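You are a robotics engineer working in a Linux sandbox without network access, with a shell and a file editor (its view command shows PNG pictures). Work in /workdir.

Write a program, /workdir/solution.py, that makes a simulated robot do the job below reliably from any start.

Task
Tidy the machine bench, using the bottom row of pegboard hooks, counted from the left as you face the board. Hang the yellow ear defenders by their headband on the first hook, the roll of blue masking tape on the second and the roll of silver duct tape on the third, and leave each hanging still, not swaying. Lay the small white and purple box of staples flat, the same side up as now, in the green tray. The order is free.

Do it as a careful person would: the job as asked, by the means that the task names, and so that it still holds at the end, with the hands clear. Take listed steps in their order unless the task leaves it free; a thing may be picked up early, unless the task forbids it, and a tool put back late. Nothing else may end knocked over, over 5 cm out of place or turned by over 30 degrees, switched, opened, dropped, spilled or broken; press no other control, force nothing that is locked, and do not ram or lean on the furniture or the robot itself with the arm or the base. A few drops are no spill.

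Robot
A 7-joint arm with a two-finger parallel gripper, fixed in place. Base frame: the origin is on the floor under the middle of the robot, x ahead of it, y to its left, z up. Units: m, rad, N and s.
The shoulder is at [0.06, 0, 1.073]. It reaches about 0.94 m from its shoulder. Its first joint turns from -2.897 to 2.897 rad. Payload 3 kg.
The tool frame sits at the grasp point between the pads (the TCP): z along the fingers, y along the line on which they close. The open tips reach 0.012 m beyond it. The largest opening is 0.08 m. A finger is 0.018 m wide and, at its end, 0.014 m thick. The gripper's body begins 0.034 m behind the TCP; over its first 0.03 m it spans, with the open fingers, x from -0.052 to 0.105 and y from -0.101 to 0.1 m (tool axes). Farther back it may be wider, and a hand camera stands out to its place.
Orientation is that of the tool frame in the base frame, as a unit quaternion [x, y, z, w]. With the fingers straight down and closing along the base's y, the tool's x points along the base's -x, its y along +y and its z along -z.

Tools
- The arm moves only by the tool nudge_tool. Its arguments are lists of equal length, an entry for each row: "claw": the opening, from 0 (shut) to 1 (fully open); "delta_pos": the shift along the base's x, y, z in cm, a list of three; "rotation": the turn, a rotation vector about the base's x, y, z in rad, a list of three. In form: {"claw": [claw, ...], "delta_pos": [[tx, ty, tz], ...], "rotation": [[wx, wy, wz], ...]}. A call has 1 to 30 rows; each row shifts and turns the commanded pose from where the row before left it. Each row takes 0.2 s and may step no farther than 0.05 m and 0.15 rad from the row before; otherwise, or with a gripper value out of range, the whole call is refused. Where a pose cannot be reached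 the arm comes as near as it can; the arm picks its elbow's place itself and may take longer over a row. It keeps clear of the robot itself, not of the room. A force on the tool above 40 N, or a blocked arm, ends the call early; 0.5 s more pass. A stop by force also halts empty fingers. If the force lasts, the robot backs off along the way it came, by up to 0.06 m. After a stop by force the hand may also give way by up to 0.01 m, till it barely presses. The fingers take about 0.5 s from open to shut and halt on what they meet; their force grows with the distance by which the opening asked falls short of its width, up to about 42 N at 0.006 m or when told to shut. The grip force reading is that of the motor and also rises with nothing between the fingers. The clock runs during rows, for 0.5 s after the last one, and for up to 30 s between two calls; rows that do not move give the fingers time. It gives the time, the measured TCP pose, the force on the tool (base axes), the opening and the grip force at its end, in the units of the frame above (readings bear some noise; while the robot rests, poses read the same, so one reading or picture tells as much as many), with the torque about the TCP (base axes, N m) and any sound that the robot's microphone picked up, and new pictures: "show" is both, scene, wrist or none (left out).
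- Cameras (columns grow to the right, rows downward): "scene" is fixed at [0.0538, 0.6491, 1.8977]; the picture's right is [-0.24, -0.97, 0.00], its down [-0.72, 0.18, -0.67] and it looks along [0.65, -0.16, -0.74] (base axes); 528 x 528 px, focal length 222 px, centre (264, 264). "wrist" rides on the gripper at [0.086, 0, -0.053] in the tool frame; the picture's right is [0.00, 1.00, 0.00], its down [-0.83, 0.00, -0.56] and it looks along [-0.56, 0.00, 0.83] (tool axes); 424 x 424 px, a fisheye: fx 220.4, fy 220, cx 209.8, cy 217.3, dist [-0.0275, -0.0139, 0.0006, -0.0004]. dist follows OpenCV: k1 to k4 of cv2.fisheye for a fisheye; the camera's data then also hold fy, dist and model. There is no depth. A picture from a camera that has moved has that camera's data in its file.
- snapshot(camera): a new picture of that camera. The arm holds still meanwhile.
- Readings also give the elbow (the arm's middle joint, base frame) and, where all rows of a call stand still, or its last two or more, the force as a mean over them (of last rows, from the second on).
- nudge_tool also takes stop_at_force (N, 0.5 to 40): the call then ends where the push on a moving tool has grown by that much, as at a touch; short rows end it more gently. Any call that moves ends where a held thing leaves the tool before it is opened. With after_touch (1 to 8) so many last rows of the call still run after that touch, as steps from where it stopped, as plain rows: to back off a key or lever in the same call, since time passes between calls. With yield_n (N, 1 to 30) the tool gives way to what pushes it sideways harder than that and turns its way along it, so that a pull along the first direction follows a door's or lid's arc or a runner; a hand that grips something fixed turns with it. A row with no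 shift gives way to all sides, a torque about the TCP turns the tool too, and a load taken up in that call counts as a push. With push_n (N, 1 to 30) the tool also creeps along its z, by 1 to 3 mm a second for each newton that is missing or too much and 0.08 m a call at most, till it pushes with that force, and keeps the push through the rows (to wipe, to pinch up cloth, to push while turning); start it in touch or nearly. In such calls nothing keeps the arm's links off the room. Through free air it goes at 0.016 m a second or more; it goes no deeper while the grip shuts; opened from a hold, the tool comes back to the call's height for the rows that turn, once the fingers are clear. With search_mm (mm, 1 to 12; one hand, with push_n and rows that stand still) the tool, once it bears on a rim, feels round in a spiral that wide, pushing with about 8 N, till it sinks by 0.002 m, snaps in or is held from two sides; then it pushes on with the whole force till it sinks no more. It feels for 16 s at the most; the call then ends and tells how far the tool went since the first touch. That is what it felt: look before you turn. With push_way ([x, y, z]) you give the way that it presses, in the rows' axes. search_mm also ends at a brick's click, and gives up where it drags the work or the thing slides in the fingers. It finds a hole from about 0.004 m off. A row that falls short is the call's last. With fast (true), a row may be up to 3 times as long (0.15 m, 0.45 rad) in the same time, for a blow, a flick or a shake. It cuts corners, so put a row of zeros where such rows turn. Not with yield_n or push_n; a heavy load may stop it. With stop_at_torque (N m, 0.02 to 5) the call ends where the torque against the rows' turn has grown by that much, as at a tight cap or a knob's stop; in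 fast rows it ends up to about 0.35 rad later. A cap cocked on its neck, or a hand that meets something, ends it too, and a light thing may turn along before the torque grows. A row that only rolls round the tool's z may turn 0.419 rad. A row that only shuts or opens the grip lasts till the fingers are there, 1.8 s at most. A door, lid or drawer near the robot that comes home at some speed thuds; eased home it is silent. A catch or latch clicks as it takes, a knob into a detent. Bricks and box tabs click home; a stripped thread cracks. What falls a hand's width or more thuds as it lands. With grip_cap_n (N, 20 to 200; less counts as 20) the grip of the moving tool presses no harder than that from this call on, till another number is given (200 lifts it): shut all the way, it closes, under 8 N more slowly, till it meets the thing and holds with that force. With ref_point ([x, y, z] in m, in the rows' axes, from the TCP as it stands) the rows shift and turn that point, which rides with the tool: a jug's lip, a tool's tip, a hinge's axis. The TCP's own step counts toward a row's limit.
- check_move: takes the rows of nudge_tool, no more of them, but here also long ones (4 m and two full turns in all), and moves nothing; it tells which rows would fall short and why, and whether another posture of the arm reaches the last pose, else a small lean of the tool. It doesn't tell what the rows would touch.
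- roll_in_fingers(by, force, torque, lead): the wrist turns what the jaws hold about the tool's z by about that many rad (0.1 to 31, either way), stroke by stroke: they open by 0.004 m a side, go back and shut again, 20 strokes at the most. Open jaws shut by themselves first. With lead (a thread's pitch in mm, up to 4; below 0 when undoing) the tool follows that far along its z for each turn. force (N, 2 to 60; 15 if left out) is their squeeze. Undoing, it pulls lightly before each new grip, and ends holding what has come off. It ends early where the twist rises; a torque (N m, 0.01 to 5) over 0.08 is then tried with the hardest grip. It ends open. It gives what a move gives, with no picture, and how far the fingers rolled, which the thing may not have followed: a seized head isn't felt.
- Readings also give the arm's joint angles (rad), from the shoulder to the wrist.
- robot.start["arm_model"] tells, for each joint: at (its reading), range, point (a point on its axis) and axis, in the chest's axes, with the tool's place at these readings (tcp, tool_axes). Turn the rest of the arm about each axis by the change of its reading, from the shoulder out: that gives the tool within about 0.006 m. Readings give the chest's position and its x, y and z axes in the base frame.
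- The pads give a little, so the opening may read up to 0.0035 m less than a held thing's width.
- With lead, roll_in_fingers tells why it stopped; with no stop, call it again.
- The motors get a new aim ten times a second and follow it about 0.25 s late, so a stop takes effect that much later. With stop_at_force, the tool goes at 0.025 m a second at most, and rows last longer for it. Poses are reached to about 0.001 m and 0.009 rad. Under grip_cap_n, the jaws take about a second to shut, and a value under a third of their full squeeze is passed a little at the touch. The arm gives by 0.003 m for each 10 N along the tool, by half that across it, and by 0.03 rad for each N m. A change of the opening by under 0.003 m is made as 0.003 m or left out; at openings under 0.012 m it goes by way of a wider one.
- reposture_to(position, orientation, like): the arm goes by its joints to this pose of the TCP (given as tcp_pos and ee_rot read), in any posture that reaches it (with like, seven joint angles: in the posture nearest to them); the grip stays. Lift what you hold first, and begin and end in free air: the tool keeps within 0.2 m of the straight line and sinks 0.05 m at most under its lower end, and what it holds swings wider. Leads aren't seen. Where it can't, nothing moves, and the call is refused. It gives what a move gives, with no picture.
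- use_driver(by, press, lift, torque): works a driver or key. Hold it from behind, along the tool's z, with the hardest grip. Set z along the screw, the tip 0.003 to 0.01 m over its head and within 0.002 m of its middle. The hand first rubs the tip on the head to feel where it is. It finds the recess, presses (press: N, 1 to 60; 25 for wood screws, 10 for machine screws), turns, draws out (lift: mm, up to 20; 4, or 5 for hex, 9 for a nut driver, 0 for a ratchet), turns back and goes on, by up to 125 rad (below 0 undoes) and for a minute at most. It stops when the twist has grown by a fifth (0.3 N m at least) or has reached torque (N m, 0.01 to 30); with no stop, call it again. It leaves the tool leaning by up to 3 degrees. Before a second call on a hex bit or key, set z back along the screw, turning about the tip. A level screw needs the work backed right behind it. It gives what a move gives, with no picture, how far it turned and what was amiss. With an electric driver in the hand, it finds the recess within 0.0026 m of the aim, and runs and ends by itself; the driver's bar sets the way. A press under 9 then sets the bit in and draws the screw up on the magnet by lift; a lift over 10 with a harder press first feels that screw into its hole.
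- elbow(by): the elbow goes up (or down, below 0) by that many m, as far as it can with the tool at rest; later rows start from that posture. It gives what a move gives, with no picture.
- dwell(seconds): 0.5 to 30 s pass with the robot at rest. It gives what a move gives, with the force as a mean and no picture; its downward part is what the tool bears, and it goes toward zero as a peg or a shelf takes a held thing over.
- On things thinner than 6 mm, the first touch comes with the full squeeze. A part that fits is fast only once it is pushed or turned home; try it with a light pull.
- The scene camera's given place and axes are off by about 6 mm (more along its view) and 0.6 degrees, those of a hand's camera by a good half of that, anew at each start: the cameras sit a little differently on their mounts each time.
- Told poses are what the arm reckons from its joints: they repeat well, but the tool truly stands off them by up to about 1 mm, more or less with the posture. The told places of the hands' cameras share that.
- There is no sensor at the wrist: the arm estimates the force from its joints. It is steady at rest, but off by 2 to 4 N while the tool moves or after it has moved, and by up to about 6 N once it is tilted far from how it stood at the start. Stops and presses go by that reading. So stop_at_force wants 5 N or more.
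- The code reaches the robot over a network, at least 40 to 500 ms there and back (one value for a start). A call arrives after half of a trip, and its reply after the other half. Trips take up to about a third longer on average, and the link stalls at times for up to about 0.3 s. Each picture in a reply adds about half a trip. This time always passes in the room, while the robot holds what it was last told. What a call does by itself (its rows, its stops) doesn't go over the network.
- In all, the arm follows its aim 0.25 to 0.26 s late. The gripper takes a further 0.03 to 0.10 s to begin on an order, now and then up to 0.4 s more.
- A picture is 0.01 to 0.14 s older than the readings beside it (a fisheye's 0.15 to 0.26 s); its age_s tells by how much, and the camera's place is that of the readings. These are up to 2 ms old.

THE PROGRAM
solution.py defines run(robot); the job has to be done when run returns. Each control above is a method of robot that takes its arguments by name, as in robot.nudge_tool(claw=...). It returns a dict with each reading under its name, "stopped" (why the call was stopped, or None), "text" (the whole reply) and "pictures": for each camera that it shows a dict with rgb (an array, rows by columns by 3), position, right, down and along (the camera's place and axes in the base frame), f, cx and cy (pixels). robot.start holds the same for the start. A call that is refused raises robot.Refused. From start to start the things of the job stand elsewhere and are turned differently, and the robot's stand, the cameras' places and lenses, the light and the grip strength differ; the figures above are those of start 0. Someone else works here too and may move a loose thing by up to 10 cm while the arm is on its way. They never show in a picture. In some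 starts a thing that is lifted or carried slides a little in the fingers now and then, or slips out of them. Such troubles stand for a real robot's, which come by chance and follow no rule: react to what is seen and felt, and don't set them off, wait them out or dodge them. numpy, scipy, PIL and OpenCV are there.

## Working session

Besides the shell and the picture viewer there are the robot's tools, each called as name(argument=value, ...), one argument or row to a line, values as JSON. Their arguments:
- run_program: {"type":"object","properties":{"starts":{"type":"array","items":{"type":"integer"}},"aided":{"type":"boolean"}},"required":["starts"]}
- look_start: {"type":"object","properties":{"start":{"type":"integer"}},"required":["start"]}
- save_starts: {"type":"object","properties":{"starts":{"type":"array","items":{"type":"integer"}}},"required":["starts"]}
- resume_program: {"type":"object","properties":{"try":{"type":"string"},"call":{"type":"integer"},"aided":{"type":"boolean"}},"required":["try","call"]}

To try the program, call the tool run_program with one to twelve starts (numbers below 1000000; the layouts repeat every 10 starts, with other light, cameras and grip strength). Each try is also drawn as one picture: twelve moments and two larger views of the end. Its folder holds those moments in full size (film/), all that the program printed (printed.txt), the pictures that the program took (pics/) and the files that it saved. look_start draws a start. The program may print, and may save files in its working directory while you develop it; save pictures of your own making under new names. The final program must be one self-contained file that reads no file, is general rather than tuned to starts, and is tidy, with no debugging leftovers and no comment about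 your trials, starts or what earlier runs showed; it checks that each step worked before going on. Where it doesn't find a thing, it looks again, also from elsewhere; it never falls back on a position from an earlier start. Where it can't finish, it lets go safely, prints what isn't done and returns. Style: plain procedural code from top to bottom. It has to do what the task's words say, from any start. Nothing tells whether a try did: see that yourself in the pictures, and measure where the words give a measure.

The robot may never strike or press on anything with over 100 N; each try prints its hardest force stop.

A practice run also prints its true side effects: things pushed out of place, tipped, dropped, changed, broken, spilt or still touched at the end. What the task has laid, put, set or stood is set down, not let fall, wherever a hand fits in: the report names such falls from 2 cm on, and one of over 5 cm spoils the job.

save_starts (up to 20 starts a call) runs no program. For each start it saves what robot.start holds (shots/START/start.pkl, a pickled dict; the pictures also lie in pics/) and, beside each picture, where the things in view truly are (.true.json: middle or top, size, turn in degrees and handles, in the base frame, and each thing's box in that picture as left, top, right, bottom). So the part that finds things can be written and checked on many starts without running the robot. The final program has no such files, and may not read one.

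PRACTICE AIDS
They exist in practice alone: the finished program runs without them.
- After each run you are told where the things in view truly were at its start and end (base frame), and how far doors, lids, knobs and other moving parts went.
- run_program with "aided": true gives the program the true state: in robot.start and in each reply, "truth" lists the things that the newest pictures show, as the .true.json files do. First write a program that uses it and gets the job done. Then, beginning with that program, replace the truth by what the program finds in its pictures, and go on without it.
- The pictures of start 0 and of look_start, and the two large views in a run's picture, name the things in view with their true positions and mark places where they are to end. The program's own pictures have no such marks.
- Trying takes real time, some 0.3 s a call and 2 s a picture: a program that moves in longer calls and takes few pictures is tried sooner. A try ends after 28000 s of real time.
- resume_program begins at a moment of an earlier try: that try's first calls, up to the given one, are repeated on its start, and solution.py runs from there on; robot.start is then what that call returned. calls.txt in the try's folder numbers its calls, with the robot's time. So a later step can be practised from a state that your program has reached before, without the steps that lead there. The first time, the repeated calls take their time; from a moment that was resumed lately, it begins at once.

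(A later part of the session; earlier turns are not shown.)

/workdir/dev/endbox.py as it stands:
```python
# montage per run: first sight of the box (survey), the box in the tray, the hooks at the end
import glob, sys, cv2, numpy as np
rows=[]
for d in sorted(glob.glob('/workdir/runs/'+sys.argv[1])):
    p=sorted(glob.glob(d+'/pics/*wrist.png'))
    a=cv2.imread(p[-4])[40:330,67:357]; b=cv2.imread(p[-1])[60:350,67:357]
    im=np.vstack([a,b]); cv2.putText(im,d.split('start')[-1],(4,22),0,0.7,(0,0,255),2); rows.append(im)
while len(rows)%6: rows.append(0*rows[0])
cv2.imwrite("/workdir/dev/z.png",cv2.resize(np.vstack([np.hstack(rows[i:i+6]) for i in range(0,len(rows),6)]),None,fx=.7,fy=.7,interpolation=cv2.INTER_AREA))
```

View /workdir/dev/z.png

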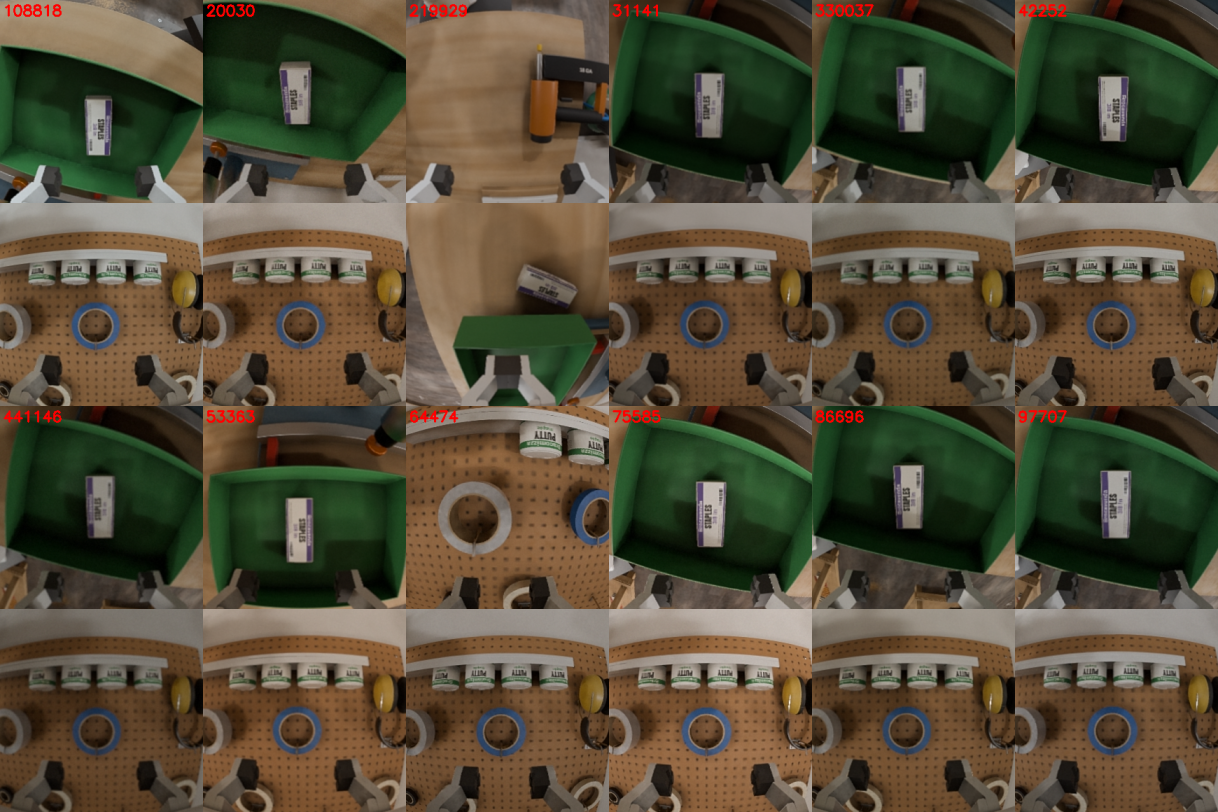

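run_program(
  starts=[700130,711241,722352,733463,744574,755685,766796,777807,788918,799029,810134,821249],
)

```text
start 700130: the program ran to its end; ended at 424 s after 198 calls; force stops 0; side effects: none; picture: runs/032_start700130/film.png
truly, at the start (base frame, m): ear defenders middle [0.629, 0.322, 0.921], turned 141.0 degrees; bottom left pegboard hook top [0.36, 0.81, 1.503], turned -45.0 degrees; masking tape middle [0.383, 0.39, 0.892], turned 108.0 degrees; bottom second pegboard hook top [0.551, 0.642, 1.502], turned -45.0 degrees; duct tape middle [0.351, 0.17, 0.904], turned 33.0 degrees; bottom third pegboard hook top [0.701, 0.468, 1.503], turned -45.0 degrees; staple box middle [0.499, 0.197, 0.892], turned 133.0 degrees; offcuts tray inside top [0.573, -0.021, 0.928], turned 135.0 degrees; borer quill middle [0.746, 0.011, 1.114], slid to -0.0 (shut 0.0, open 0.05); borer spindle middle [0.746, 0.011, 1.018], turned to 0.0 degrees (shut 0.0, open 360.0); offcuts tray middle [0.573, -0.021, 0.96], turned 135.0 degrees; masking tape middle [0.899, 0.307, 1.465], turned 124.0 degrees; putty jar middle [0.624, 0.535, 1.335], turned -44.0 degrees
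truly, at the end (base frame, m): ear defenders middle [0.356, 0.81, 1.418], turned -52.0 degrees; bottom left pegboard hook top [0.36, 0.81, 1.503], turned -45.0 degrees; masking tape middle [0.552, 0.643, 1.465], turned -46.0 degrees; bottom second pegboard hook top [0.551, 0.642, 1.502], turned -45.0 degrees; duct tape middle [0.703, 0.47, 1.466], turned 125.0 degrees; bottom third pegboard hook top [0.701, 0.468, 1.503], turned -45.0 degrees; putty jar middle [0.509, 0.649, 1.335], turned -51.0 degrees; putty jar middle [0.566, 0.592, 1.335], turned -49.0 degrees; putty jar middle [0.449, 0.708, 1.335], turned -46.0 degrees; putty jar middle [0.624, 0.535, 1.335], turned -44.0 degrees; masking tape middle [0.647, 0.558, 1.669], turned 124.0 degrees; masking tape middle [0.379, 0.829, 1.668], turned 125.0 degrees
truly, parts that move: borer quill slides from 0 (shut) to 50 (open) mm: -0 at the start, -0 to -0 on the way, -0 at the end; borer spindle turns from 0 (shut) to 360 (open) degrees: 0 at the start, 0 to 0 on the way, 0 at the end; borer switch turns from -24 (shut) to 24 (open) degrees: -24 at the start, -24 to -24 on the way, -24 at the end; borer feed lever turns from 0 (shut) to 60 (open) degrees: -0 at the start, -0 to -0 on the way, -0 at the end; nailer contact tip slides from 0 (shut) to 6 (open) mm: -0 at the start, -0 to -0 on the way, -0 at the end; nailer trigger slides from 0 (shut) to 8 (open) mm: -0 at the start, -0 to -0 on the way, -0 at the end
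Trouble: the ear defenders slipped out of the fingers.
Trouble: the duct tape slipped out of the fingers.
All is done.

start 711241: the program ran to its end; ended at 376 s after 147 calls; force stops 0; side effects: none; picture: runs/032_start711241/film.png
truly, at the start (base frame, m): ear defenders middle [0.723, -0.243, 0.921], turned 35.0 degrees; bottom left pegboard hook top [0.877, 0.268, 1.503], turned -90.0 degrees; masking tape middle [0.455, -0.027, 0.892], turned -56.0 degrees; bottom second pegboard hook top [0.893, 0.014, 1.502], turned -90.0 degrees; duct tape middle [0.396, -0.196, 0.904], turned -16.0 degrees; bottom third pegboard hook top [0.877, -0.214, 1.503], turned -90.0 degrees; staple box middle [0.62, 0.027, 0.892], turned 85.0 degrees; offcuts tray inside top [0.44, -0.47, 0.928], turned 90.0 degrees; putty jar middle [0.869, -0.032, 1.335], turned -94.0 degrees; putty jar middle [0.869, -0.113, 1.335], turned -89.0 degrees; putty jar middle [0.868, 0.049, 1.335], turned -96.0 degrees; putty jar middle [0.868, 0.134, 1.335], turned -91.0 degrees
truly, at the end (base frame, m): ear defenders middle [0.866, 0.269, 1.419], turned -90.0 degrees; bottom left pegboard hook top [0.877, 0.268, 1.503], turned -90.0 degrees; masking tape middle [0.894, 0.014, 1.465], turned 90.0 degrees; bottom second pegboard hook top [0.893, 0.014, 1.502], turned -90.0 degrees; duct tape middle [0.878, -0.215, 1.465], turned 85.0 degrees; bottom third pegboard hook top [0.877, -0.214, 1.503], turned -90.0 degrees; staple box middle [0.429, -0.453, 0.94], turned 17.0 degrees; offcuts tray inside top [0.44, -0.47, 0.928], turned 90.0 degrees; putty jar middle [0.868, 0.049, 1.335], turned -96.0 degrees; putty jar middle [0.869, -0.032, 1.335], turned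 -94.0 degrees; putty jar middle [0.868, 0.134, 1.335], turned -91.0 degrees; putty jar middle [0.869, -0.113, 1.335], turned -89.0 degrees; masking tape middle [0.903, -0.113, 1.669], turned 79.0 degrees; masking tape middle [0.904, 0.268, 1.668], turned 80.0 degrees
truly, parts that move: borer switch turns from -24 (shut) to 24 (open) degrees: -24 at the start, -24 to -24 on the way, -24 at the end; borer quill slides from 0 (shut) to 50 (open) mm: -0 at the start, -0 to -0 on the way, -0 at the end; borer spindle turns from 0 (shut) to 360 (open) degrees: 0 at the start, 0 to 0 on the way, 0 at the end; nailer contact tip slides from 0 (shut) to 6 (open) mm: -0 at the start, -0 to -0 on the way, -0 at the end; nailer trigger slides from 0 (shut) to 8 (open) mm: -0 at the start, -0 to -0 on the way, -0 at the end; borer feed lever turns from 0 (shut) to 60 (open) degrees: -0 at the start, -0 to -0 on the way, -0 at the end
Trouble: the duct tape slipped out of the fingers.
All is done.

start 722352: the program ran to its end; ended at 295 s after 119 calls; force stops 0; side effects: none; picture: runs/032_start722352/film.png
truly, at the start (base frame, m): ear defenders middle [0.516, 0.332, 0.921], turned 45.0 degrees; bottom left pegboard hook top [0.324, 0.845, 1.503], turned -45.0 degrees; masking tape middle [0.233, 0.378, 0.892], turned 72.0 degrees; bottom second pegboard hook top [0.516, 0.677, 1.502], turned -45.0 degrees; duct tape middle [0.301, 0.12, 0.904], turned -157.0 degrees; bottom third pegboard hook top [0.665, 0.504, 1.503], turned -45.0 degrees; staple box middle [0.378, 0.277, 0.892], turned -13.0 degrees; offcuts tray inside top [0.537, 0.014, 0.928], turned 135.0 degrees; borer feed lever middle [0.721, -0.062, 1.324], turned to -0.0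 degrees (shut 0.0, open 60.0); borer quill middle [0.711, 0.046, 1.114], slid to -0.0 (shut 0.0, open 0.05); borer spindle middle [0.711, 0.046, 1.018], turned to 0.0 degrees (shut 0.0, open 360.0); offcuts tray middle [0.537, 0.014, 0.96], turned 135.0 degrees
truly, at the end (base frame, m): ear defenders middle [0.317, 0.845, 1.418], turned -48.0 degrees; bottom left pegboard hook top [0.324, 0.845, 1.503], turned -45.0 degrees; masking tape middle [0.515, 0.678, 1.465], turned 145.0 degrees; bottom second pegboard hook top [0.516, 0.677, 1.502], turned -45.0 degrees; duct tape middle [0.666, 0.504, 1.466], turned 143.0 degrees; bottom third pegboard hook top [0.665, 0.504, 1.503], turned -45.0 degrees; staple box middle [0.517, 0.02, 0.94], turned -118.0 degrees; offcuts tray inside top [0.537, 0.014, 0.928], turned 135.0 degrees; putty jar middle [0.473, 0.684, 1.335], turned -51.0 degrees; putty jar middle [0.531, 0.627, 1.335], turned -49.0 degrees; putty jar middle [0.413, 0.744, 1.335], turned -46.0 degrees; putty jar middle [0.588, 0.57, 1.335], turned -44.0 degrees; masking tape middle [0.612, 0.594, 1.669], turned 124.0 degrees; masking tape middle [0.343, 0.864, 1.668], turned 125.0 degrees
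truly, parts that move: borer feed lever turns from 0 (shut) to 60 (open) degrees: -0 at the start, -0 to -0 on the way, -0 at the end; borer quill slides from 0 (shut) to 50 (open) mm: -0 at the start, -0 to -0 on the way, -0 at the end; borer spindle turns from 0 (shut) to 360 (open) degrees: 0 at the start, 0 to 0 on the way, 0 at the end; borer switch turns from -24 (shut) to 24 (open) degrees: -24 at the start, -24 to -24 on the way, -24 at the end; nailer contact tip slides from 0 (shut) to 6 (open) mm: -0 at the start, -0 to -0 on the way, -0 at the end; nailer trigger slides from 0 (shut) to 8 (open) mm: -0 at the start, -0 to -0 on the way, -0 at the end
All is done.

start 733463: the program ran to its end; ended at 632 s after 225 calls; force stops 0; side effects: none; picture: runs/032_start733463/film.png
truly, at the start (base frame, m): ear defenders middle [0.59, 0.27, 0.921], turned -116.0 degrees; bottom left pegboard hook top [0.36, 0.81, 1.503], turned -45.0 degrees; masking tape middle [0.231, 0.293, 0.892], turned 16.0 degrees; bottom second pegboard hook top [0.551, 0.642, 1.502], turned -45.0 degrees; duct tape middle [0.353, 0.162, 0.904], turned -144.0 degrees; bottom third pegboard hook top [0.701, 0.468, 1.503], turned -45.0 degrees; staple box middle [0.359, 0.452, 0.892], turned -90.0 degrees; offcuts tray inside top [0.573, -0.021, 0.928], turned 135.0 degrees; borer switch middle [0.704, -0.032, 1.236], turned to -24.0 degrees (shut -24.0, open 24.0); borer feed lever middle [0.756, -0.097, 1.324], turned to -0.0 degrees (shut 0.0, open 60.0); borer quill middle [0.746, 0.011, 1.114], slid to -0.0 (shut 0.0, open 0.05); borer spindle middle [0.746, 0.011, 1.018], turned to 0.0 degrees (shut 0.0, open 360.0); offcuts tray middle [0.573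, -0.021, 0.96], turned 135.0 degrees
truly, at the end (base frame, m): ear defenders middle [0.372, 0.819, 1.417], turned 141.0 degrees; bottom left pegboard hook top [0.36, 0.81, 1.503], turned -45.0 degrees; masking tape middle [0.552, 0.643, 1.464], turned 136.0 degrees; bottom second pegboard hook top [0.551, 0.642, 1.502], turned -45.0 degrees; duct tape middle [0.701, 0.469, 1.466], turned -46.0 degrees; bottom third pegboard hook top [0.701, 0.468, 1.503], turned -45.0 degrees; staple box middle [0.569, -0.002, 0.94], turned -135.0 degrees; offcuts tray inside top [0.573, -0.021, 0.928], turned 135.0 degrees; putty jar middle [0.509, 0.649, 1.335], turned -51.0 degrees; putty jar middle [0.566, 0.592, 1.335], turned -49.0 degrees; putty jar middle [0.449, 0.708, 1.335], turned -46.0 degrees; putty jar middle [0.624, 0.535, 1.335], turned -44.0 degrees; masking tape middle [0.647, 0.558, 1.669], turned 124.0 degrees; masking tape middle [0.379, 0.829, 1.668], turned 125.0 degrees
truly, parts that move: borer switch turns from -24 (shut) to 24 (open) degrees: -24 at the start, -24 to -24 on the way, -24 at the end; borer feed lever turns from 0 (shut) to 60 (open) degrees: -0 at the start, -0 to -0 on the way, -0 at the end; borer quill slides from 0 (shut) to 50 (open) mm: -0 at the start, -0 to -0 on the way, -0 at the end; borer spindle turns from 0 (shut) to 360 (open) degrees: 0 at the start, 0 to 0 on the way, 0 at the end; nailer contact tip slides from 0 (shut) to 6 (open) mm: -0 at the start, -0 to -0 on the way, -0 at the end; nailer trigger slides from 0 (shut) to 8 (open) mm: -0 at the start, -0 to -0 on the way, -0 at the end
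Trouble: the ear defenders slipped out of the fingers.
All is done.

start 744574: the program ran to its end; ended at 665 s after 287 calls; force stops 0; side effects: none; picture: runs/032_start744574/film.png
truly, at the start (base frame, m): ear defenders middle [0.661, -0.095, 0.921], turned 82.0 degrees; bottom left pegboard hook top [0.827, 0.418, 1.503], turned -90.0 degrees; masking tape middle [0.331, 0.151, 0.892], turned 11.0 degrees; bottom second pegboard hook top [0.843, 0.164, 1.502], turned -90.0 degrees; duct tape middle [0.414, -0.065, 0.904], turned 55.0 degrees; bottom third pegboard hook top [0.827, -0.064, 1.503], turned -90.0 degrees; staple box middle [0.8, 0.073, 0.892], turned 170.0 degrees; offcuts tray inside top [0.39, -0.32, 0.928], turned 90.0 degrees; putty jar middle [0.819, 0.037, 1.335], turned -89.0 degrees; putty jar middle [0.819, 0.118, 1.335], turned -94.0 degrees; putty jar middle [0.818, 0.199, 1.335], turned -96.0 degrees
truly, at the end (base frame, m): ear defenders middle [0.818, 0.422, 1.418], turned -95.0 degrees; bottom left pegboard hook top [0.827, 0.418, 1.503], turned -90.0 degrees; masking tape middle [0.845, 0.164, 1.464], turned 176.0 degrees; bottom second pegboard hook top [0.843, 0.164, 1.502], turned -90.0 degrees; duct tape middle [0.827, -0.064, 1.466], turned 90.0 degrees; bottom third pegboard hook top [0.827, -0.064, 1.503], turned -90.0 degrees; staple box middle [0.413, -0.302, 0.94], turned -180.0 degrees; offcuts tray inside top [0.386, -0.319, 0.928], turned 91.0 degrees; putty jar middle [0.818, 0.199, 1.335], turned -96.0 degrees; putty jar middle [0.819, 0.118, 1.335], turned -94.0 degrees; putty jar middle [0.818, 0.284, 1.335], turned -91.0 degrees; putty jar middle [0.819, 0.037, 1.335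], turned -89.0 degrees; masking tape middle [0.853, 0.037, 1.669], turned 79.0 degrees; masking tape middle [0.854, 0.418, 1.668], turned 80.0 degrees
truly, parts that move: borer switch turns from -24 (shut) to 24 (open) degrees: -24 at the start, -24 to -24 on the way, -24 at the end; borer quill slides from 0 (shut) to 50 (open) mm: -0 at the start, -0 to -0 on the way, -0 at the end; borer spindle turns from 0 (shut) to 360 (open) degrees: 0 at the start, 0 to 0 on the way, 0 at the end; nailer contact tip slides from 0 (shut) to 6 (open) mm: -0 at the start, -0 to -0 on the way, -0 at the end; nailer trigger slides from 0 (shut) to 8 (open) mm: -0 at the start, -0 to -0 on the way, -0 at the end; borer feed lever turns from 0 (shut) to 60 (open) degrees: -0 at the start, -0 to -0 on the way, -0 at the end
Trouble: the duct tape slipped out of the fingers.
Trouble: the duct tape slipped out of the fingers.
Trouble: the duct tape slipped out of the fingers.
Trouble: the masking tape slipped out of the fingers.
Trouble: the masking tape slipped out of the fingers.
Trouble: the duct tape slipped out of the fingers.
Trouble: the duct tape slipped out of the fingers.
All is done.

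start 755685: the program ran to its end; ended at 340 s after 146 calls; force stops 0; side effects: none; picture: runs/032_start755685/film.png
truly, at the start (base frame, m): ear defenders middle [0.613, 0.433, 0.921], turned -12.0 degrees; bottom left pegboard hook top [0.36, 0.81, 1.503], turned -45.0 degrees; masking tape middle [0.205, 0.288, 0.892], turned -9.0 degrees; bottom second pegboard hook top [0.551, 0.642, 1.502], turned -45.0 degrees; duct tape middle [0.371, 0.199, 0.904], turned 39.0 degrees; bottom third pegboard hook top [0.701, 0.468, 1.503], turned -45.0 degrees; staple box middle [0.375, 0.445, 0.892], turned -37.0 degrees; offcuts tray inside top [0.573, -0.021, 0.928], turned 135.0 degrees; borer switch middle [0.704, -0.032, 1.236], turned to -24.0 degrees (shut -24.0, open 24.0); borer feed lever middle [0.756, -0.097, 1.324], turned to -0.0 degrees (shut 0.0, open 60.0); borer quill middle [0.746, 0.011, 1.114], slid to -0.0 (shut 0.0, open 0.05); borer spindle middle [0.746, 0.011, 1.018], turned to 0.0 degrees (shut 0.0, open 360.0); offcuts tray middle [0.573, -0.021, 0.96], turned 135.0 degrees
truly, at the end (base frame, m): ear defenders middle [0.352, 0.806, 1.418], turned -43.0 degrees; bottom left pegboard hook top [0.36, 0.81, 1.503], turned -45.0 degrees; masking tape middle [0.552, 0.642, 1.464], turned 131.0 degrees; bottom second pegboard hook top [0.551, 0.642, 1.502], turned -45.0 degrees; duct tape middle [0.701, 0.469, 1.465], turned 133.0 degrees; bottom third pegboard hook top [0.701, 0.468, 1.503], turned -45.0 degrees; staple box middle [0.552, -0.017, 0.94], turned 62.0 degrees; offcuts tray inside top [0.573, -0.021, 0.928], turned 135.0 degrees; putty jar middle [0.509, 0.649, 1.335], turned -51.0 degrees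; putty jar middle [0.566, 0.592, 1.335], turned -49.0 degrees; putty jar middle [0.449, 0.708, 1.335], turned -46.0 degrees; putty jar middle [0.624, 0.535, 1.335], turned -44.0 degrees; masking tape middle [0.647, 0.558, 1.669], turned 124.0 degrees; masking tape middle [0.379, 0.829, 1.668], turned 125.0 degrees
truly, parts that move: borer switch turns from -24 (shut) to 24 (open) degrees: -24 at the start, -24 to -24 on the way, -24 at the end; borer feed lever turns from 0 (shut) to 60 (open) degrees: -0 at the start, -0 to -0 on the way, -0 at the end; borer quill slides from 0 (shut) to 50 (open) mm: -0 at the start, -0 to -0 on the way, -0 at the end; borer spindle turns from 0 (shut) to 360 (open) degrees: 0 at the start, 0 to 0 on the way, 0 at the end; nailer contact tip slides from 0 (shut) to 6 (open) mm: -0 at the start, -0 to -0 on the way, -0 at the end; nailer trigger slides from 0 (shut) to 8 (open) mm: -0 at the start, -0 to -0 on the way, -0 at the end
Trouble: the staple box slipped out of the fingers.
All is done.

start 766796: the program ran to its end; ended at 274 s after 117 calls; force stops 0; side effects: none; picture: runs/032_start766796/film.png
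truly, at the start (base frame, m): ear defenders middle [0.595, 0.44, 0.921], turned 6.0 degrees; bottom left pegboard hook top [0.36, 0.81, 1.503], turned -45.0 degrees; masking tape middle [0.175, 0.248, 0.892], turned -103.0 degrees; bottom second pegboard hook top [0.551, 0.642, 1.502], turned -45.0 degrees; duct tape middle [0.355, 0.186, 0.904], turned 45.0 degrees; bottom third pegboard hook top [0.701, 0.468, 1.503], turned -45.0 degrees; staple box middle [0.447, 0.264, 0.892], turned -31.0 degrees; offcuts tray inside top [0.573, -0.021, 0.928], turned 135.0 degrees; borer quill middle [0.746, 0.011, 1.114], slid to -0.0 (shut 0.0, open 0.05); borer feed lever middle [0.756, -0.097, 1.324], turned to -0.0 degrees (shut 0.0, open 60.0); borer spindle middle [0.746, 0.011, 1.018], turned to 0.0 degrees (shut 0.0, open 360.0); offcuts tray middle [0.573, -0.021, 0.96], turned 135.0 degrees; masking tape middle [0.899, 0.307, 1.465], turned 124.0 degrees; putty jar middle [0.624, 0.535, 1.335], turned -44.0 degrees
truly, at the end (base frame, m): ear defenders middle [0.355, 0.804, 1.419], turned -32.0 degrees; bottom left pegboard hook top [0.36, 0.81, 1.503], turned -45.0 degrees; masking tape middle [0.552, 0.642, 1.464], turned -43.0 degrees; bottom second pegboard hook top [0.551, 0.642, 1.502], turned -45.0 degrees; duct tape middle [0.701, 0.469, 1.466], turned 133.0 degrees; bottom third pegboard hook top [0.701, 0.468, 1.503], turned -45.0 degrees; putty jar middle [0.509, 0.649, 1.335], turned -51.0 degrees; putty jar middle [0.566, 0.592, 1.335], turned -49.0 degrees; putty jar middle [0.449, 0.708, 1.335], turned -46.0 degrees; putty jar middle [0.624, 0.535, 1.335], turned -44.0 degrees; masking tape middle [0.647, 0.558, 1.669], turned 124.0 degrees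; masking tape middle [0.379, 0.829, 1.668], turned 125.0 degrees
truly, parts that move: borer quill slides from 0 (shut) to 50 (open) mm: -0 at the start, -0 to -0 on the way, -0 at the end; borer feed lever turns from 0 (shut) to 60 (open) degrees: -0 at the start, -0 to -0 on the way, -0 at the end; borer spindle turns from 0 (shut) to 360 (open) degrees: 0 at the start, 0 to 0 on the way, 0 at the end; borer switch turns from -24 (shut) to 24 (open) degrees: -24 at the start, -24 to -24 on the way, -24 at the end; nailer contact tip slides from 0 (shut) to 6 (open) mm: -0 at the start, -0 to -0 on the way, -0 at the end; nailer trigger slides from 0 (shut) to 8 (open) mm: -0 at the start, -0 to -0 on the way, -0 at the end
All is done.

start 777807: the program ran to its end; ended at 458 s after 182 calls; force stops 0; side effects: none; picture: runs/032_start777807/film.png
truly, at the start (base frame, m): ear defenders middle [0.578, 0.308, 0.921], turned 46.0 degrees; bottom left pegboard hook top [0.36, 0.81, 1.503], turned -45.0 degrees; masking tape middle [0.177, 0.268, 0.892], turned -67.0 degrees; bottom second pegboard hook top [0.551, 0.642, 1.502], turned -45.0 degrees; duct tape middle [0.291, 0.117, 0.904], turned -171.0 degrees; bottom third pegboard hook top [0.701, 0.468, 1.503], turned -45.0 degrees; staple box middle [0.253, 0.569, 0.892], turned -57.0 degrees; offcuts tray inside top [0.573, -0.021, 0.928], turned 135.0 degrees; borer switch middle [0.704, -0.032, 1.236], turned to -24.0 degrees (shut -24.0, open 24.0); borer feed lever middle [0.756, -0.097, 1.324], turned to -0.0 degrees (shut 0.0, open 60.0); borer quill middle [0.746, 0.011, 1.114], slid to -0.0 (shut 0.0, open 0.05); borer spindle middle [0.746, 0.011, 1.018], turned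 to 0.0 degrees (shut 0.0, open 360.0); offcuts tray middle [0.573, -0.021, 0.96], turned 135.0 degrees
truly, at the end (base frame, m): ear defenders middle [0.36, 0.813, 1.418], turned -45.0 degrees; bottom left pegboard hook top [0.36, 0.81, 1.503], turned -45.0 degrees; masking tape middle [0.552, 0.643, 1.465], turned -35.0 degrees; bottom second pegboard hook top [0.551, 0.642, 1.502], turned -45.0 degrees; duct tape middle [0.702, 0.469, 1.465], turned -50.0 degrees; bottom third pegboard hook top [0.701, 0.468, 1.503], turned -45.0 degrees; putty jar middle [0.509, 0.649, 1.335], turned -51.0 degrees; putty jar middle [0.566, 0.592, 1.335], turned -49.0 degrees; putty jar middle [0.449, 0.708, 1.335], turned -46.0 degrees; putty jar middle [0.624, 0.535, 1.335], turned -44.0 degrees; masking tape middle [0.647, 0.558, 1.669], turned 124.0 degrees; masking tape middle [0.379, 0.829, 1.668], turned 125.0 degrees
truly, parts that move: borer switch turns from -24 (shut) to 24 (open) degrees: -24 at the start, -24 to -24 on the way, -24 at the end; borer feed lever turns from 0 (shut) to 60 (open) degrees: -0 at the start, -0 to -0 on the way, -0 at the end; borer quill slides from 0 (shut) to 50 (open) mm: -0 at the start, -0 to -0 on the way, -0 at the end; borer spindle turns from 0 (shut) to 360 (open) degrees: 0 at the start, 0 to 0 on the way, 0 at the end; nailer contact tip slides from 0 (shut) to 6 (open) mm: -0 at the start, -0 to -0 on the way, -0 at the end; nailer trigger slides from 0 (shut) to 8 (open) mm: -0 at the start, -0 to -0 on the way, -0 at the end
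Trouble: the masking tape slipped out of the fingers.
Trouble: the staple box slipped out of the fingers.
Trouble: the staple box slipped out of the fingers.
All is done.

start 788918: the program ran to its end; ended at 317 s after 118 calls; force stops 0; side effects: none; picture: runs/032_start788918/film.png
truly, at the start (base frame, m): ear defenders middle [0.618, 0.322, 0.921], turned 126.0 degrees; bottom left pegboard hook top [0.36, 0.81, 1.503], turned -45.0 degrees; masking tape middle [0.25, 0.345, 0.892], turned 31.0 degrees; bottom second pegboard hook top [0.551, 0.642, 1.502], turned -45.0 degrees; duct tape middle [0.364, 0.221, 0.904], turned 148.0 degrees; bottom third pegboard hook top [0.701, 0.468, 1.503], turned -45.0 degrees; staple box middle [0.287, 0.601, 0.892], turned -29.0 degrees; offcuts tray inside top [0.573, -0.021, 0.928], turned 135.0 degrees; borer switch middle [0.704, -0.032, 1.236], turned to -24.0 degrees (shut -24.0, open 24.0); borer feed lever middle [0.756, -0.097, 1.324], turned to -0.0 degrees (shut 0.0, open 60.0); borer quill middle [0.746, 0.011, 1.114], slid to -0.0 (shut 0.0, open 0.05); borer spindle middle [0.746, 0.011, 1.018], turned to 0.0 degrees (shut 0.0, open 360.0); offcuts tray middle [0.573, -0.021, 0.96], turned 135.0 degrees
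truly, at the end (base frame, m): ear defenders middle [0.352, 0.808, 1.418], turned -48.0 degrees; bottom left pegboard hook top [0.36, 0.81, 1.503], turned -45.0 degrees; masking tape middle [0.551, 0.642, 1.464], turned 137.0 degrees; bottom second pegboard hook top [0.551, 0.642, 1.502], turned -45.0 degrees; duct tape middle [0.703, 0.47, 1.466], turned 138.0 degrees; bottom third pegboard hook top [0.701, 0.468, 1.503], turned -45.0 degrees; putty jar middle [0.509, 0.649, 1.335], turned -51.0 degrees; putty jar middle [0.566, 0.592, 1.335], turned -49.0 degrees; putty jar middle [0.449, 0.708, 1.335], turned -46.0 degrees; putty jar middle [0.624, 0.535, 1.335], turned -44.0 degrees; masking tape middle [0.647, 0.558, 1.669], turned 124.0 degrees; masking tape middle [0.379, 0.829, 1.668], turned 125.0 degrees
truly, parts that move: borer switch turns from -24 (shut) to 24 (open) degrees: -24 at the start, -24 to -24 on the way, -24 at the end; borer feed lever turns from 0 (shut) to 60 (open) degrees: -0 at the start, -0 to -0 on the way, -0 at the end; borer quill slides from 0 (shut) to 50 (open) mm: -0 at the start, -0 to -0 on the way, -0 at the end; borer spindle turns from 0 (shut) to 360 (open) degrees: 0 at the start, 0 to 0 on the way, 0 at the end; nailer contact tip slides from 0 (shut) to 6 (open) mm: -0 at the start, -0 to -0 on the way, -0 at the end; nailer trigger slides from 0 (shut) to 8 (open) mm: -0 at the start, -0 to -0 on the way, -0 at the end
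All is done.

start 799029: the program ran to its end; ended at 435 s after 197 calls; force stops 0; side effects: none; picture: runs/032_start799029/film.png
truly, at the start (base frame, m): ear defenders middle [0.681, -0.077, 0.921], turned -67.0 degrees; bottom left pegboard hook top [0.827, 0.418, 1.503], turned -90.0 degrees; masking tape middle [0.327, 0.128, 0.892], turned 122.0 degrees; bottom second pegboard hook top [0.843, 0.164, 1.502], turned -90.0 degrees; duct tape middle [0.315, -0.058, 0.904], turned -31.0 degrees; bottom third pegboard hook top [0.827, -0.064, 1.503], turned -90.0 degrees; staple box middle [0.577, 0.28, 0.892], turned -86.0 degrees; offcuts tray inside top [0.39, -0.32, 0.928], turned 90.0 degrees; putty jar middle [0.819, 0.037, 1.335], turned -89.0 degrees; putty jar middle [0.819, 0.118, 1.335], turned -94.0 degrees; putty jar middle [0.818, 0.199, 1.335], turned -96.0 degrees; putty jar middle [0.818, 0.284, 1.335], turned -91.0 degrees
truly, at the end (base frame, m): ear defenders middle [0.817, 0.422, 1.418], turned -90.0 degrees; bottom left pegboard hook top [0.827, 0.418, 1.503], turned -90.0 degrees; masking tape middle [0.843, 0.164, 1.465], turned -98.0 degrees; bottom second pegboard hook top [0.843, 0.164, 1.502], turned -90.0 degrees; duct tape middle [0.829, -0.064, 1.466], turned 75.0 degrees; bottom third pegboard hook top [0.827, -0.064, 1.503], turned -90.0 degrees; staple box middle [0.402, -0.301, 0.94], turned -163.0 degrees; offcuts tray inside top [0.39, -0.32, 0.928], turned 90.0 degrees; putty jar middle [0.818, 0.199, 1.335], turned -96.0 degrees; putty jar middle [0.819, 0.118, 1.335], turned -94.0 degrees; putty jar middle [0.818, 0.284, 1.335], turned -91.0 degrees; putty jar middle [0.819, 0.037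, 1.335], turned -89.0 degrees; masking tape middle [0.853, 0.037, 1.669], turned 79.0 degrees; masking tape middle [0.854, 0.418, 1.668], turned 80.0 degrees
truly, parts that move: borer switch turns from -24 (shut) to 24 (open) degrees: -24 at the start, -24 to -24 on the way, -24 at the end; borer quill slides from 0 (shut) to 50 (open) mm: -0 at the start, -0 to -0 on the way, -0 at the end; borer spindle turns from 0 (shut) to 360 (open) degrees: 0 at the start, 0 to 0 on the way, 0 at the end; nailer contact tip slides from 0 (shut) to 6 (open) mm: -0 at the start, -0 to -0 on the way, -0 at the end; nailer trigger slides from 0 (shut) to 8 (open) mm: -0 at the start, -0 to -0 on the way, -0 at the end; borer feed lever turns from 0 (shut) to 60 (open) degrees: -0 at the start, -0 to -0 on the way, -0 at the end
Trouble: the ear defenders slipped out of the fingers.
Trouble: the ear defenders slipped out of the fingers.
Trouble: the staple box slipped out of the fingers.
All is done.

start 810134: the program ran to its end; ended at 361 s after 148 calls; force stops 0; side effects: none; picture: runs/032_start810134/film.png
truly, at the start (base frame, m): ear defenders middle [0.661, -0.095, 0.921], turned 82.0 degrees; bottom left pegboard hook top [0.827, 0.418, 1.503], turned -90.0 degrees; masking tape middle [0.331, 0.151, 0.892], turned 11.0 degrees; bottom second pegboard hook top [0.843, 0.164, 1.502], turned -90.0 degrees; duct tape middle [0.414, -0.065, 0.904], turned 55.0 degrees; bottom third pegboard hook top [0.827, -0.064, 1.503], turned -90.0 degrees; staple box middle [0.8, 0.073, 0.892], turned 170.0 degrees; offcuts tray inside top [0.39, -0.32, 0.928], turned 90.0 degrees; putty jar middle [0.819, 0.037, 1.335], turned -89.0 degrees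; putty jar middle [0.819, 0.118, 1.335], turned -94.0 degrees; putty jar middle [0.818, 0.199, 1.335], turned -96.0 degrees
truly, at the end (base frame, m): ear defenders middle [0.821, 0.422, 1.418], turned -94.0 degrees; bottom left pegboard hook top [0.827, 0.418, 1.503], turned -90.0 degrees; masking tape middle [0.843, 0.164, 1.465], turned 91.0 degrees; bottom second pegboard hook top [0.843, 0.164, 1.502], turned -90.0 degrees; duct tape middle [0.827, -0.065, 1.465], turned 90.0 degrees; bottom third pegboard hook top [0.827, -0.064, 1.503], turned -90.0 degrees; staple box middle [0.379, -0.302, 0.94], turned 17.0 degrees; offcuts tray inside top [0.39, -0.32, 0.928], turned 90.0 degrees; putty jar middle [0.818, 0.199, 1.335], turned -96.0 degrees; putty jar middle [0.819, 0.118, 1.335], turned -94.0 degrees; putty jar middle [0.818, 0.284, 1.335], turned -91.0 degrees; putty jar middle [0.819, 0.037, 1.335], turned -89.0 degrees; masking tape middle [0.853, 0.037, 1.669], turned 79.0 degrees; masking tape middle [0.854, 0.418, 1.668], turned 80.0 degrees
truly, parts that move: borer switch turns from -24 (shut) to 24 (open) degrees: -24 at the start, -24 to -24 on the way, -24 at the end; borer quill slides from 0 (shut) to 50 (open) mm: -0 at the start, -0 to -0 on the way, -0 at the end; borer spindle turns from 0 (shut) to 360 (open) degrees: 0 at the start, 0 to 0 on the way, 0 at the end; nailer contact tip slides from 0 (shut) to 6 (open) mm: -0 at the start, -0 to -0 on the way, -0 at the end; nailer trigger slides from 0 (shut) to 8 (open) mm: -0 at the start, -0 to -0 on the way, -0 at the end; borer feed lever turns from 0 (shut) to 60 (open) degrees: -0 at the start, -0 to -0 on the way, -0 at the end
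All is done.

start 821249: the program ran to its end; ended at 275 s after 118 calls; force stops 0; side effects: none; picture: runs/032_start821249/film.png
truly, at the start (base frame, m): ear defenders middle [0.681, -0.077, 0.921], turned -67.0 degrees; bottom left pegboard hook top [0.827, 0.418, 1.503], turned -90.0 degrees; masking tape middle [0.327, 0.128, 0.892], turned 122.0 degrees; bottom second pegboard hook top [0.843, 0.164, 1.502], turned -90.0 degrees; duct tape middle [0.315, -0.058, 0.904], turned -31.0 degrees; bottom third pegboard hook top [0.827, -0.064, 1.503], turned -90.0 degrees; staple box middle [0.577, 0.28, 0.892], turned -86.0 degrees; offcuts tray inside top [0.39, -0.32, 0.928], turned 90.0 degrees; putty jar middle [0.819, 0.037, 1.335], turned -89.0 degrees; putty jar middle [0.819, 0.118, 1.335], turned -94.0 degrees; putty jar middle [0.818, 0.199, 1.335], turned -96.0 degrees; putty jar middle [0.818, 0.284, 1.335], turned -91.0 degrees
truly, at the end (base frame, m): ear defenders middle [0.822, 0.423, 1.418], turned -92.0 degrees; bottom left pegboard hook top [0.827, 0.418, 1.503], turned -90.0 degrees; masking tape middle [0.844, 0.164, 1.465], turned -98.0 degrees; bottom second pegboard hook top [0.843, 0.164, 1.502], turned -90.0 degrees; duct tape middle [0.827, -0.064, 1.466], turned 75.0 degrees; bottom third pegboard hook top [0.827, -0.064, 1.503], turned -90.0 degrees; staple box middle [0.413, -0.302, 0.94], turned -180.0 degrees; offcuts tray inside top [0.39, -0.32, 0.928], turned 90.0 degrees; putty jar middle [0.818, 0.199, 1.335], turned -96.0 degrees; putty jar middle [0.819, 0.118, 1.335], turned -94.0 degrees; putty jar middle [0.818, 0.284, 1.335], turned -91.0 degrees; putty jar middle [0.819, 0.037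, 1.335], turned -89.0 degrees; masking tape middle [0.853, 0.037, 1.669], turned 79.0 degrees; masking tape middle [0.854, 0.418, 1.668], turned 80.0 degrees
truly, parts that move: borer switch turns from -24 (shut) to 24 (open) degrees: -24 at the start, -24 to -24 on the way, -24 at the end; borer quill slides from 0 (shut) to 50 (open) mm: -0 at the start, -0 to -0 on the way, -0 at the end; borer spindle turns from 0 (shut) to 360 (open) degrees: 0 at the start, 0 to 0 on the way, 0 at the end; nailer contact tip slides from 0 (shut) to 6 (open) mm: -0 at the start, -0 to -0 on the way, -0 at the end; nailer trigger slides from 0 (shut) to 8 (open) mm: -0 at the start, -0 to -0 on the way, -0 at the end; borer feed lever turns from 0 (shut) to 60 (open) degrees: -0 at the start, -0 to -0 on the way, -0 at the end
All is done.
```

```bash
cd /workdir/dev; python endbox.py '032_*'; ls ../runs/032_start733463 ../runs/032_start733463/film
```

```text
../runs/032_start733463:
calls.txt
film
film.png
pics
printed.txt
solution.py

../runs/032_start733463/film:
00_0s.png
01_25s.png
02_42s.png
03_80s.png
04_96s.png
05_159s.png
06_210s.png
07_280s.png
08_352s.png
09_445s.png
10_536s.png
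11_632s.png
```

View /workdir/dev/z.png

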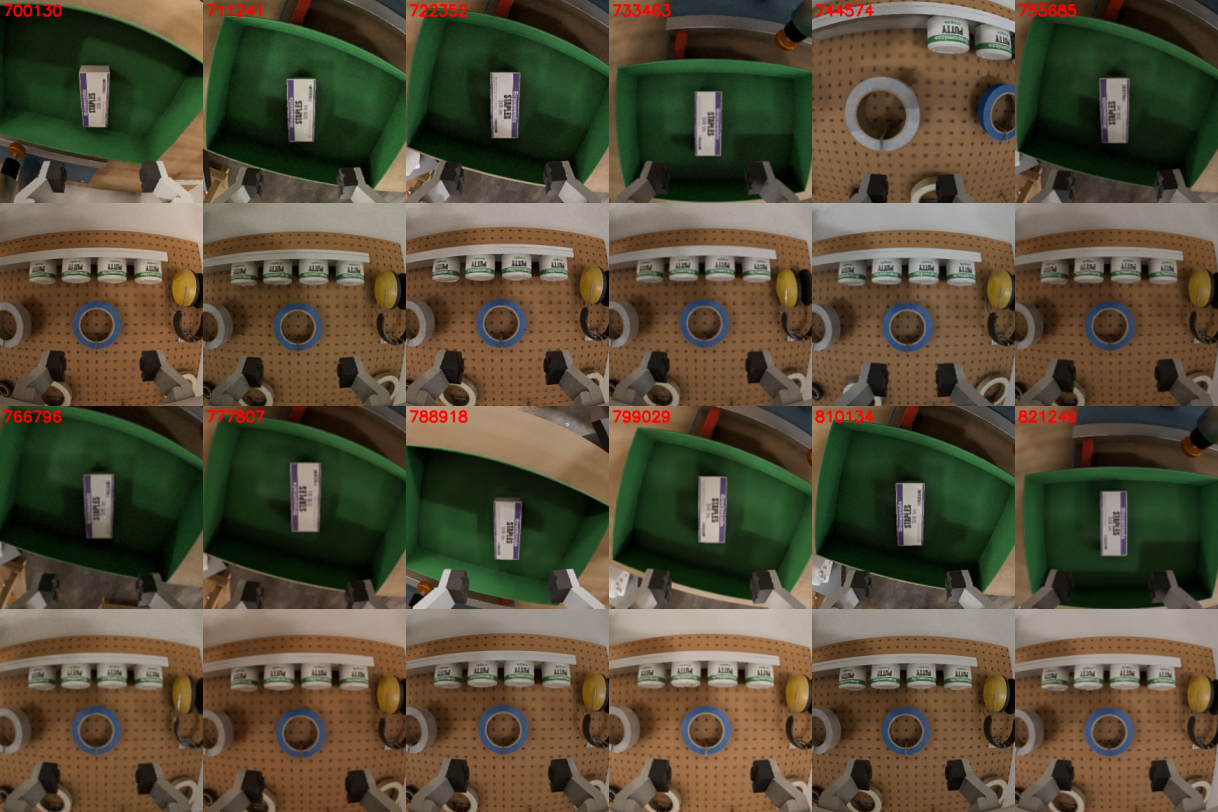

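View /workdir/runs/032_start733463/film.png

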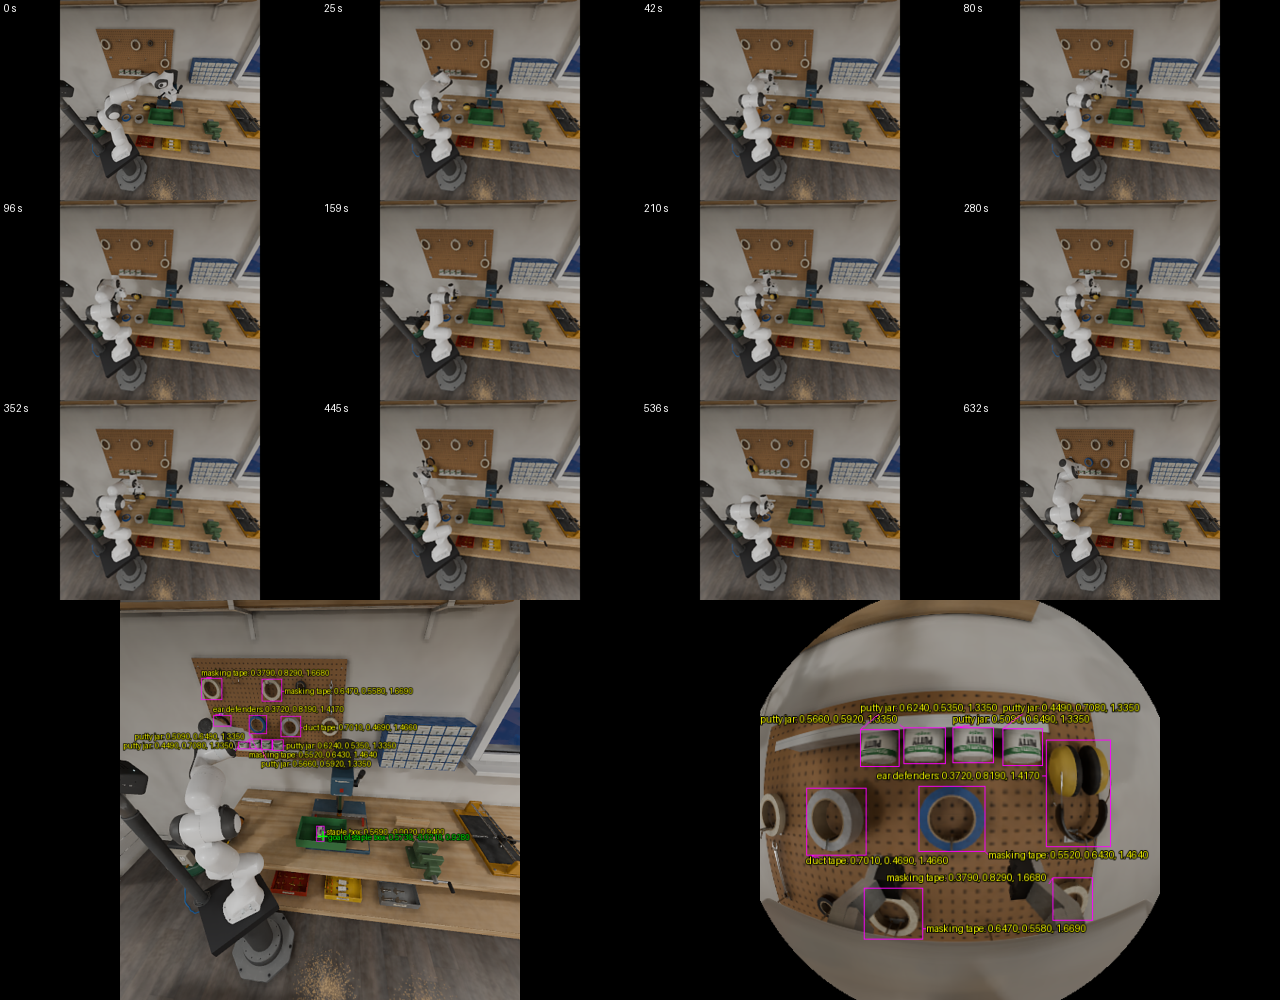

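View /workdir/runs/032_start744574/film.png

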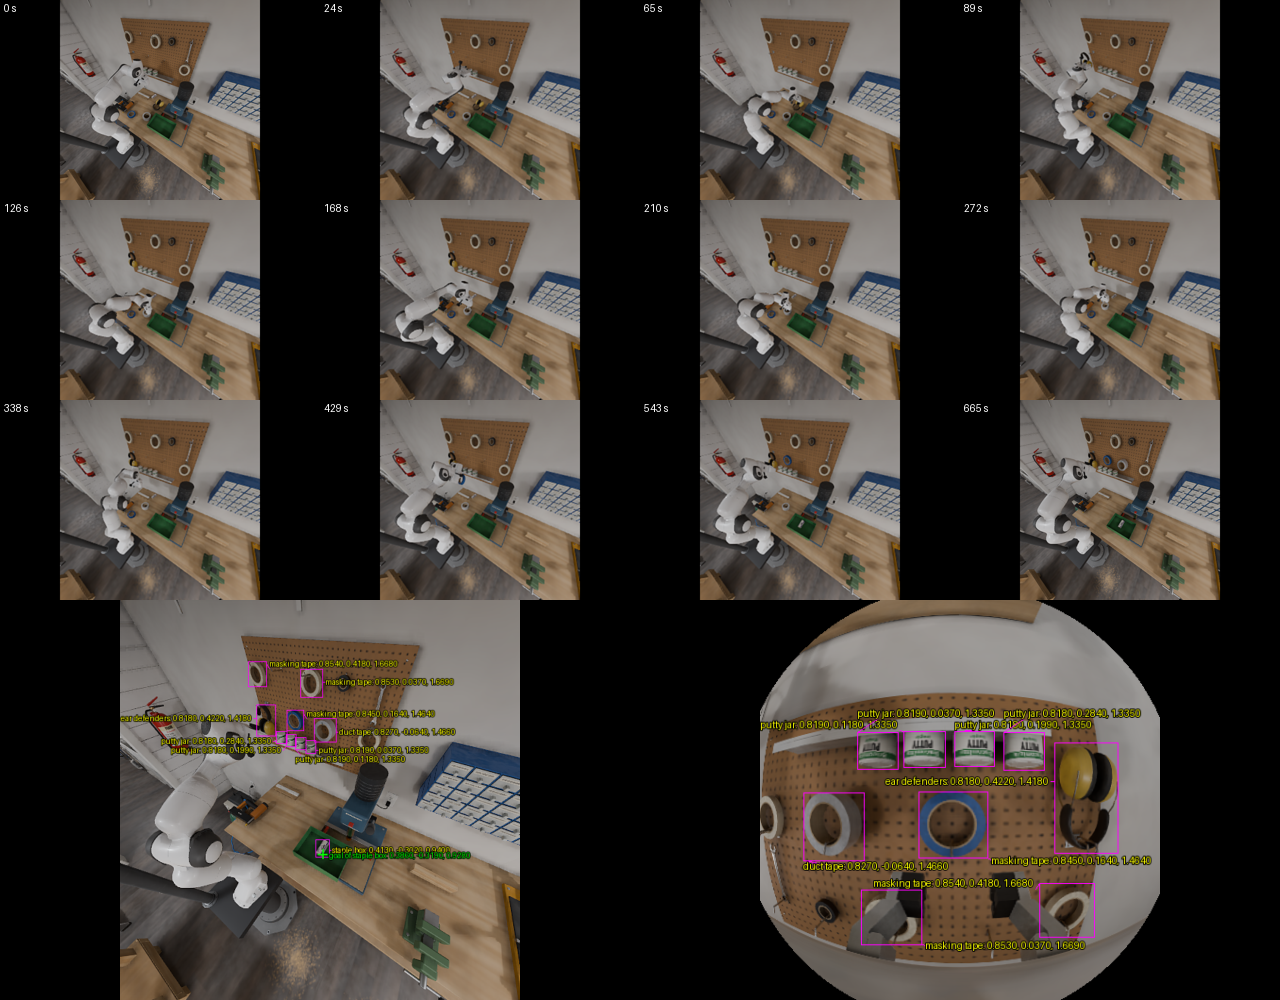

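```bash
cd /workdir/dev; python - <<'E'
import glob,cv2,numpy as np
out=[]
for d in ('032_start744574','027_start64474'):
    ps=sorted(glob.glob(f'/workdir/runs/{d}/pics/*wrist.png'))
    sc=[]
    for p in ps:
        im=cv2.imread(p).astype(int); g=((im[...,1]>1.35*im[...,2])&(im[...,1]>1.35*im[...,0])).mean(); sc.append(g)
    idx=[i for i,g in enumerate(sc) if g>0.15]
    a=cv2.imread(ps[idx[-1]]); cv2.putText(a,d[9:]+' '+ps[idx[-1]].split('/')[-1][:3],(4,22),0,0.7,(0,0,255),2); out.append(a)
cv2.imwrite('z.png',np.hstack(out))
E
cmp ../solution.py final_v2.py && echo same; cmp ../solution.py ../runs/032_start744574/solution.py && echo ran; grep -l slipped ../runs/03[12]_*/printed.txt | wc -l; cat ../runs/03[12]_*/printed.txt | sort | uniq -c; grep -n "#" ../solution.py | grep -iv "^[0-9]*:# ---" | grep -i "start\|trial\|run\b\|earlier"
```

```text
same
ran
10
     22 All is done.
      8 Trouble: the duct tape slipped out of the fingers.
      4 Trouble: the ear defenders slipped out of the fingers.
      3 Trouble: the masking tape slipped out of the fingers.
      6 Trouble: the staple box slipped out of the fingers.
```

View /workdir/dev/z.png

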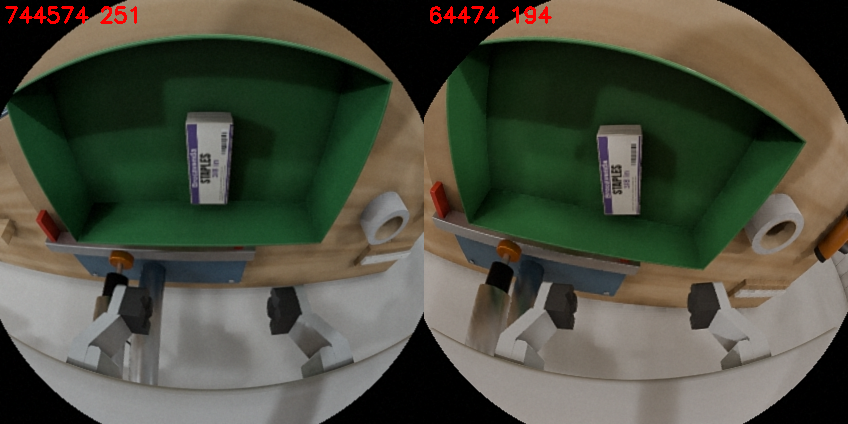

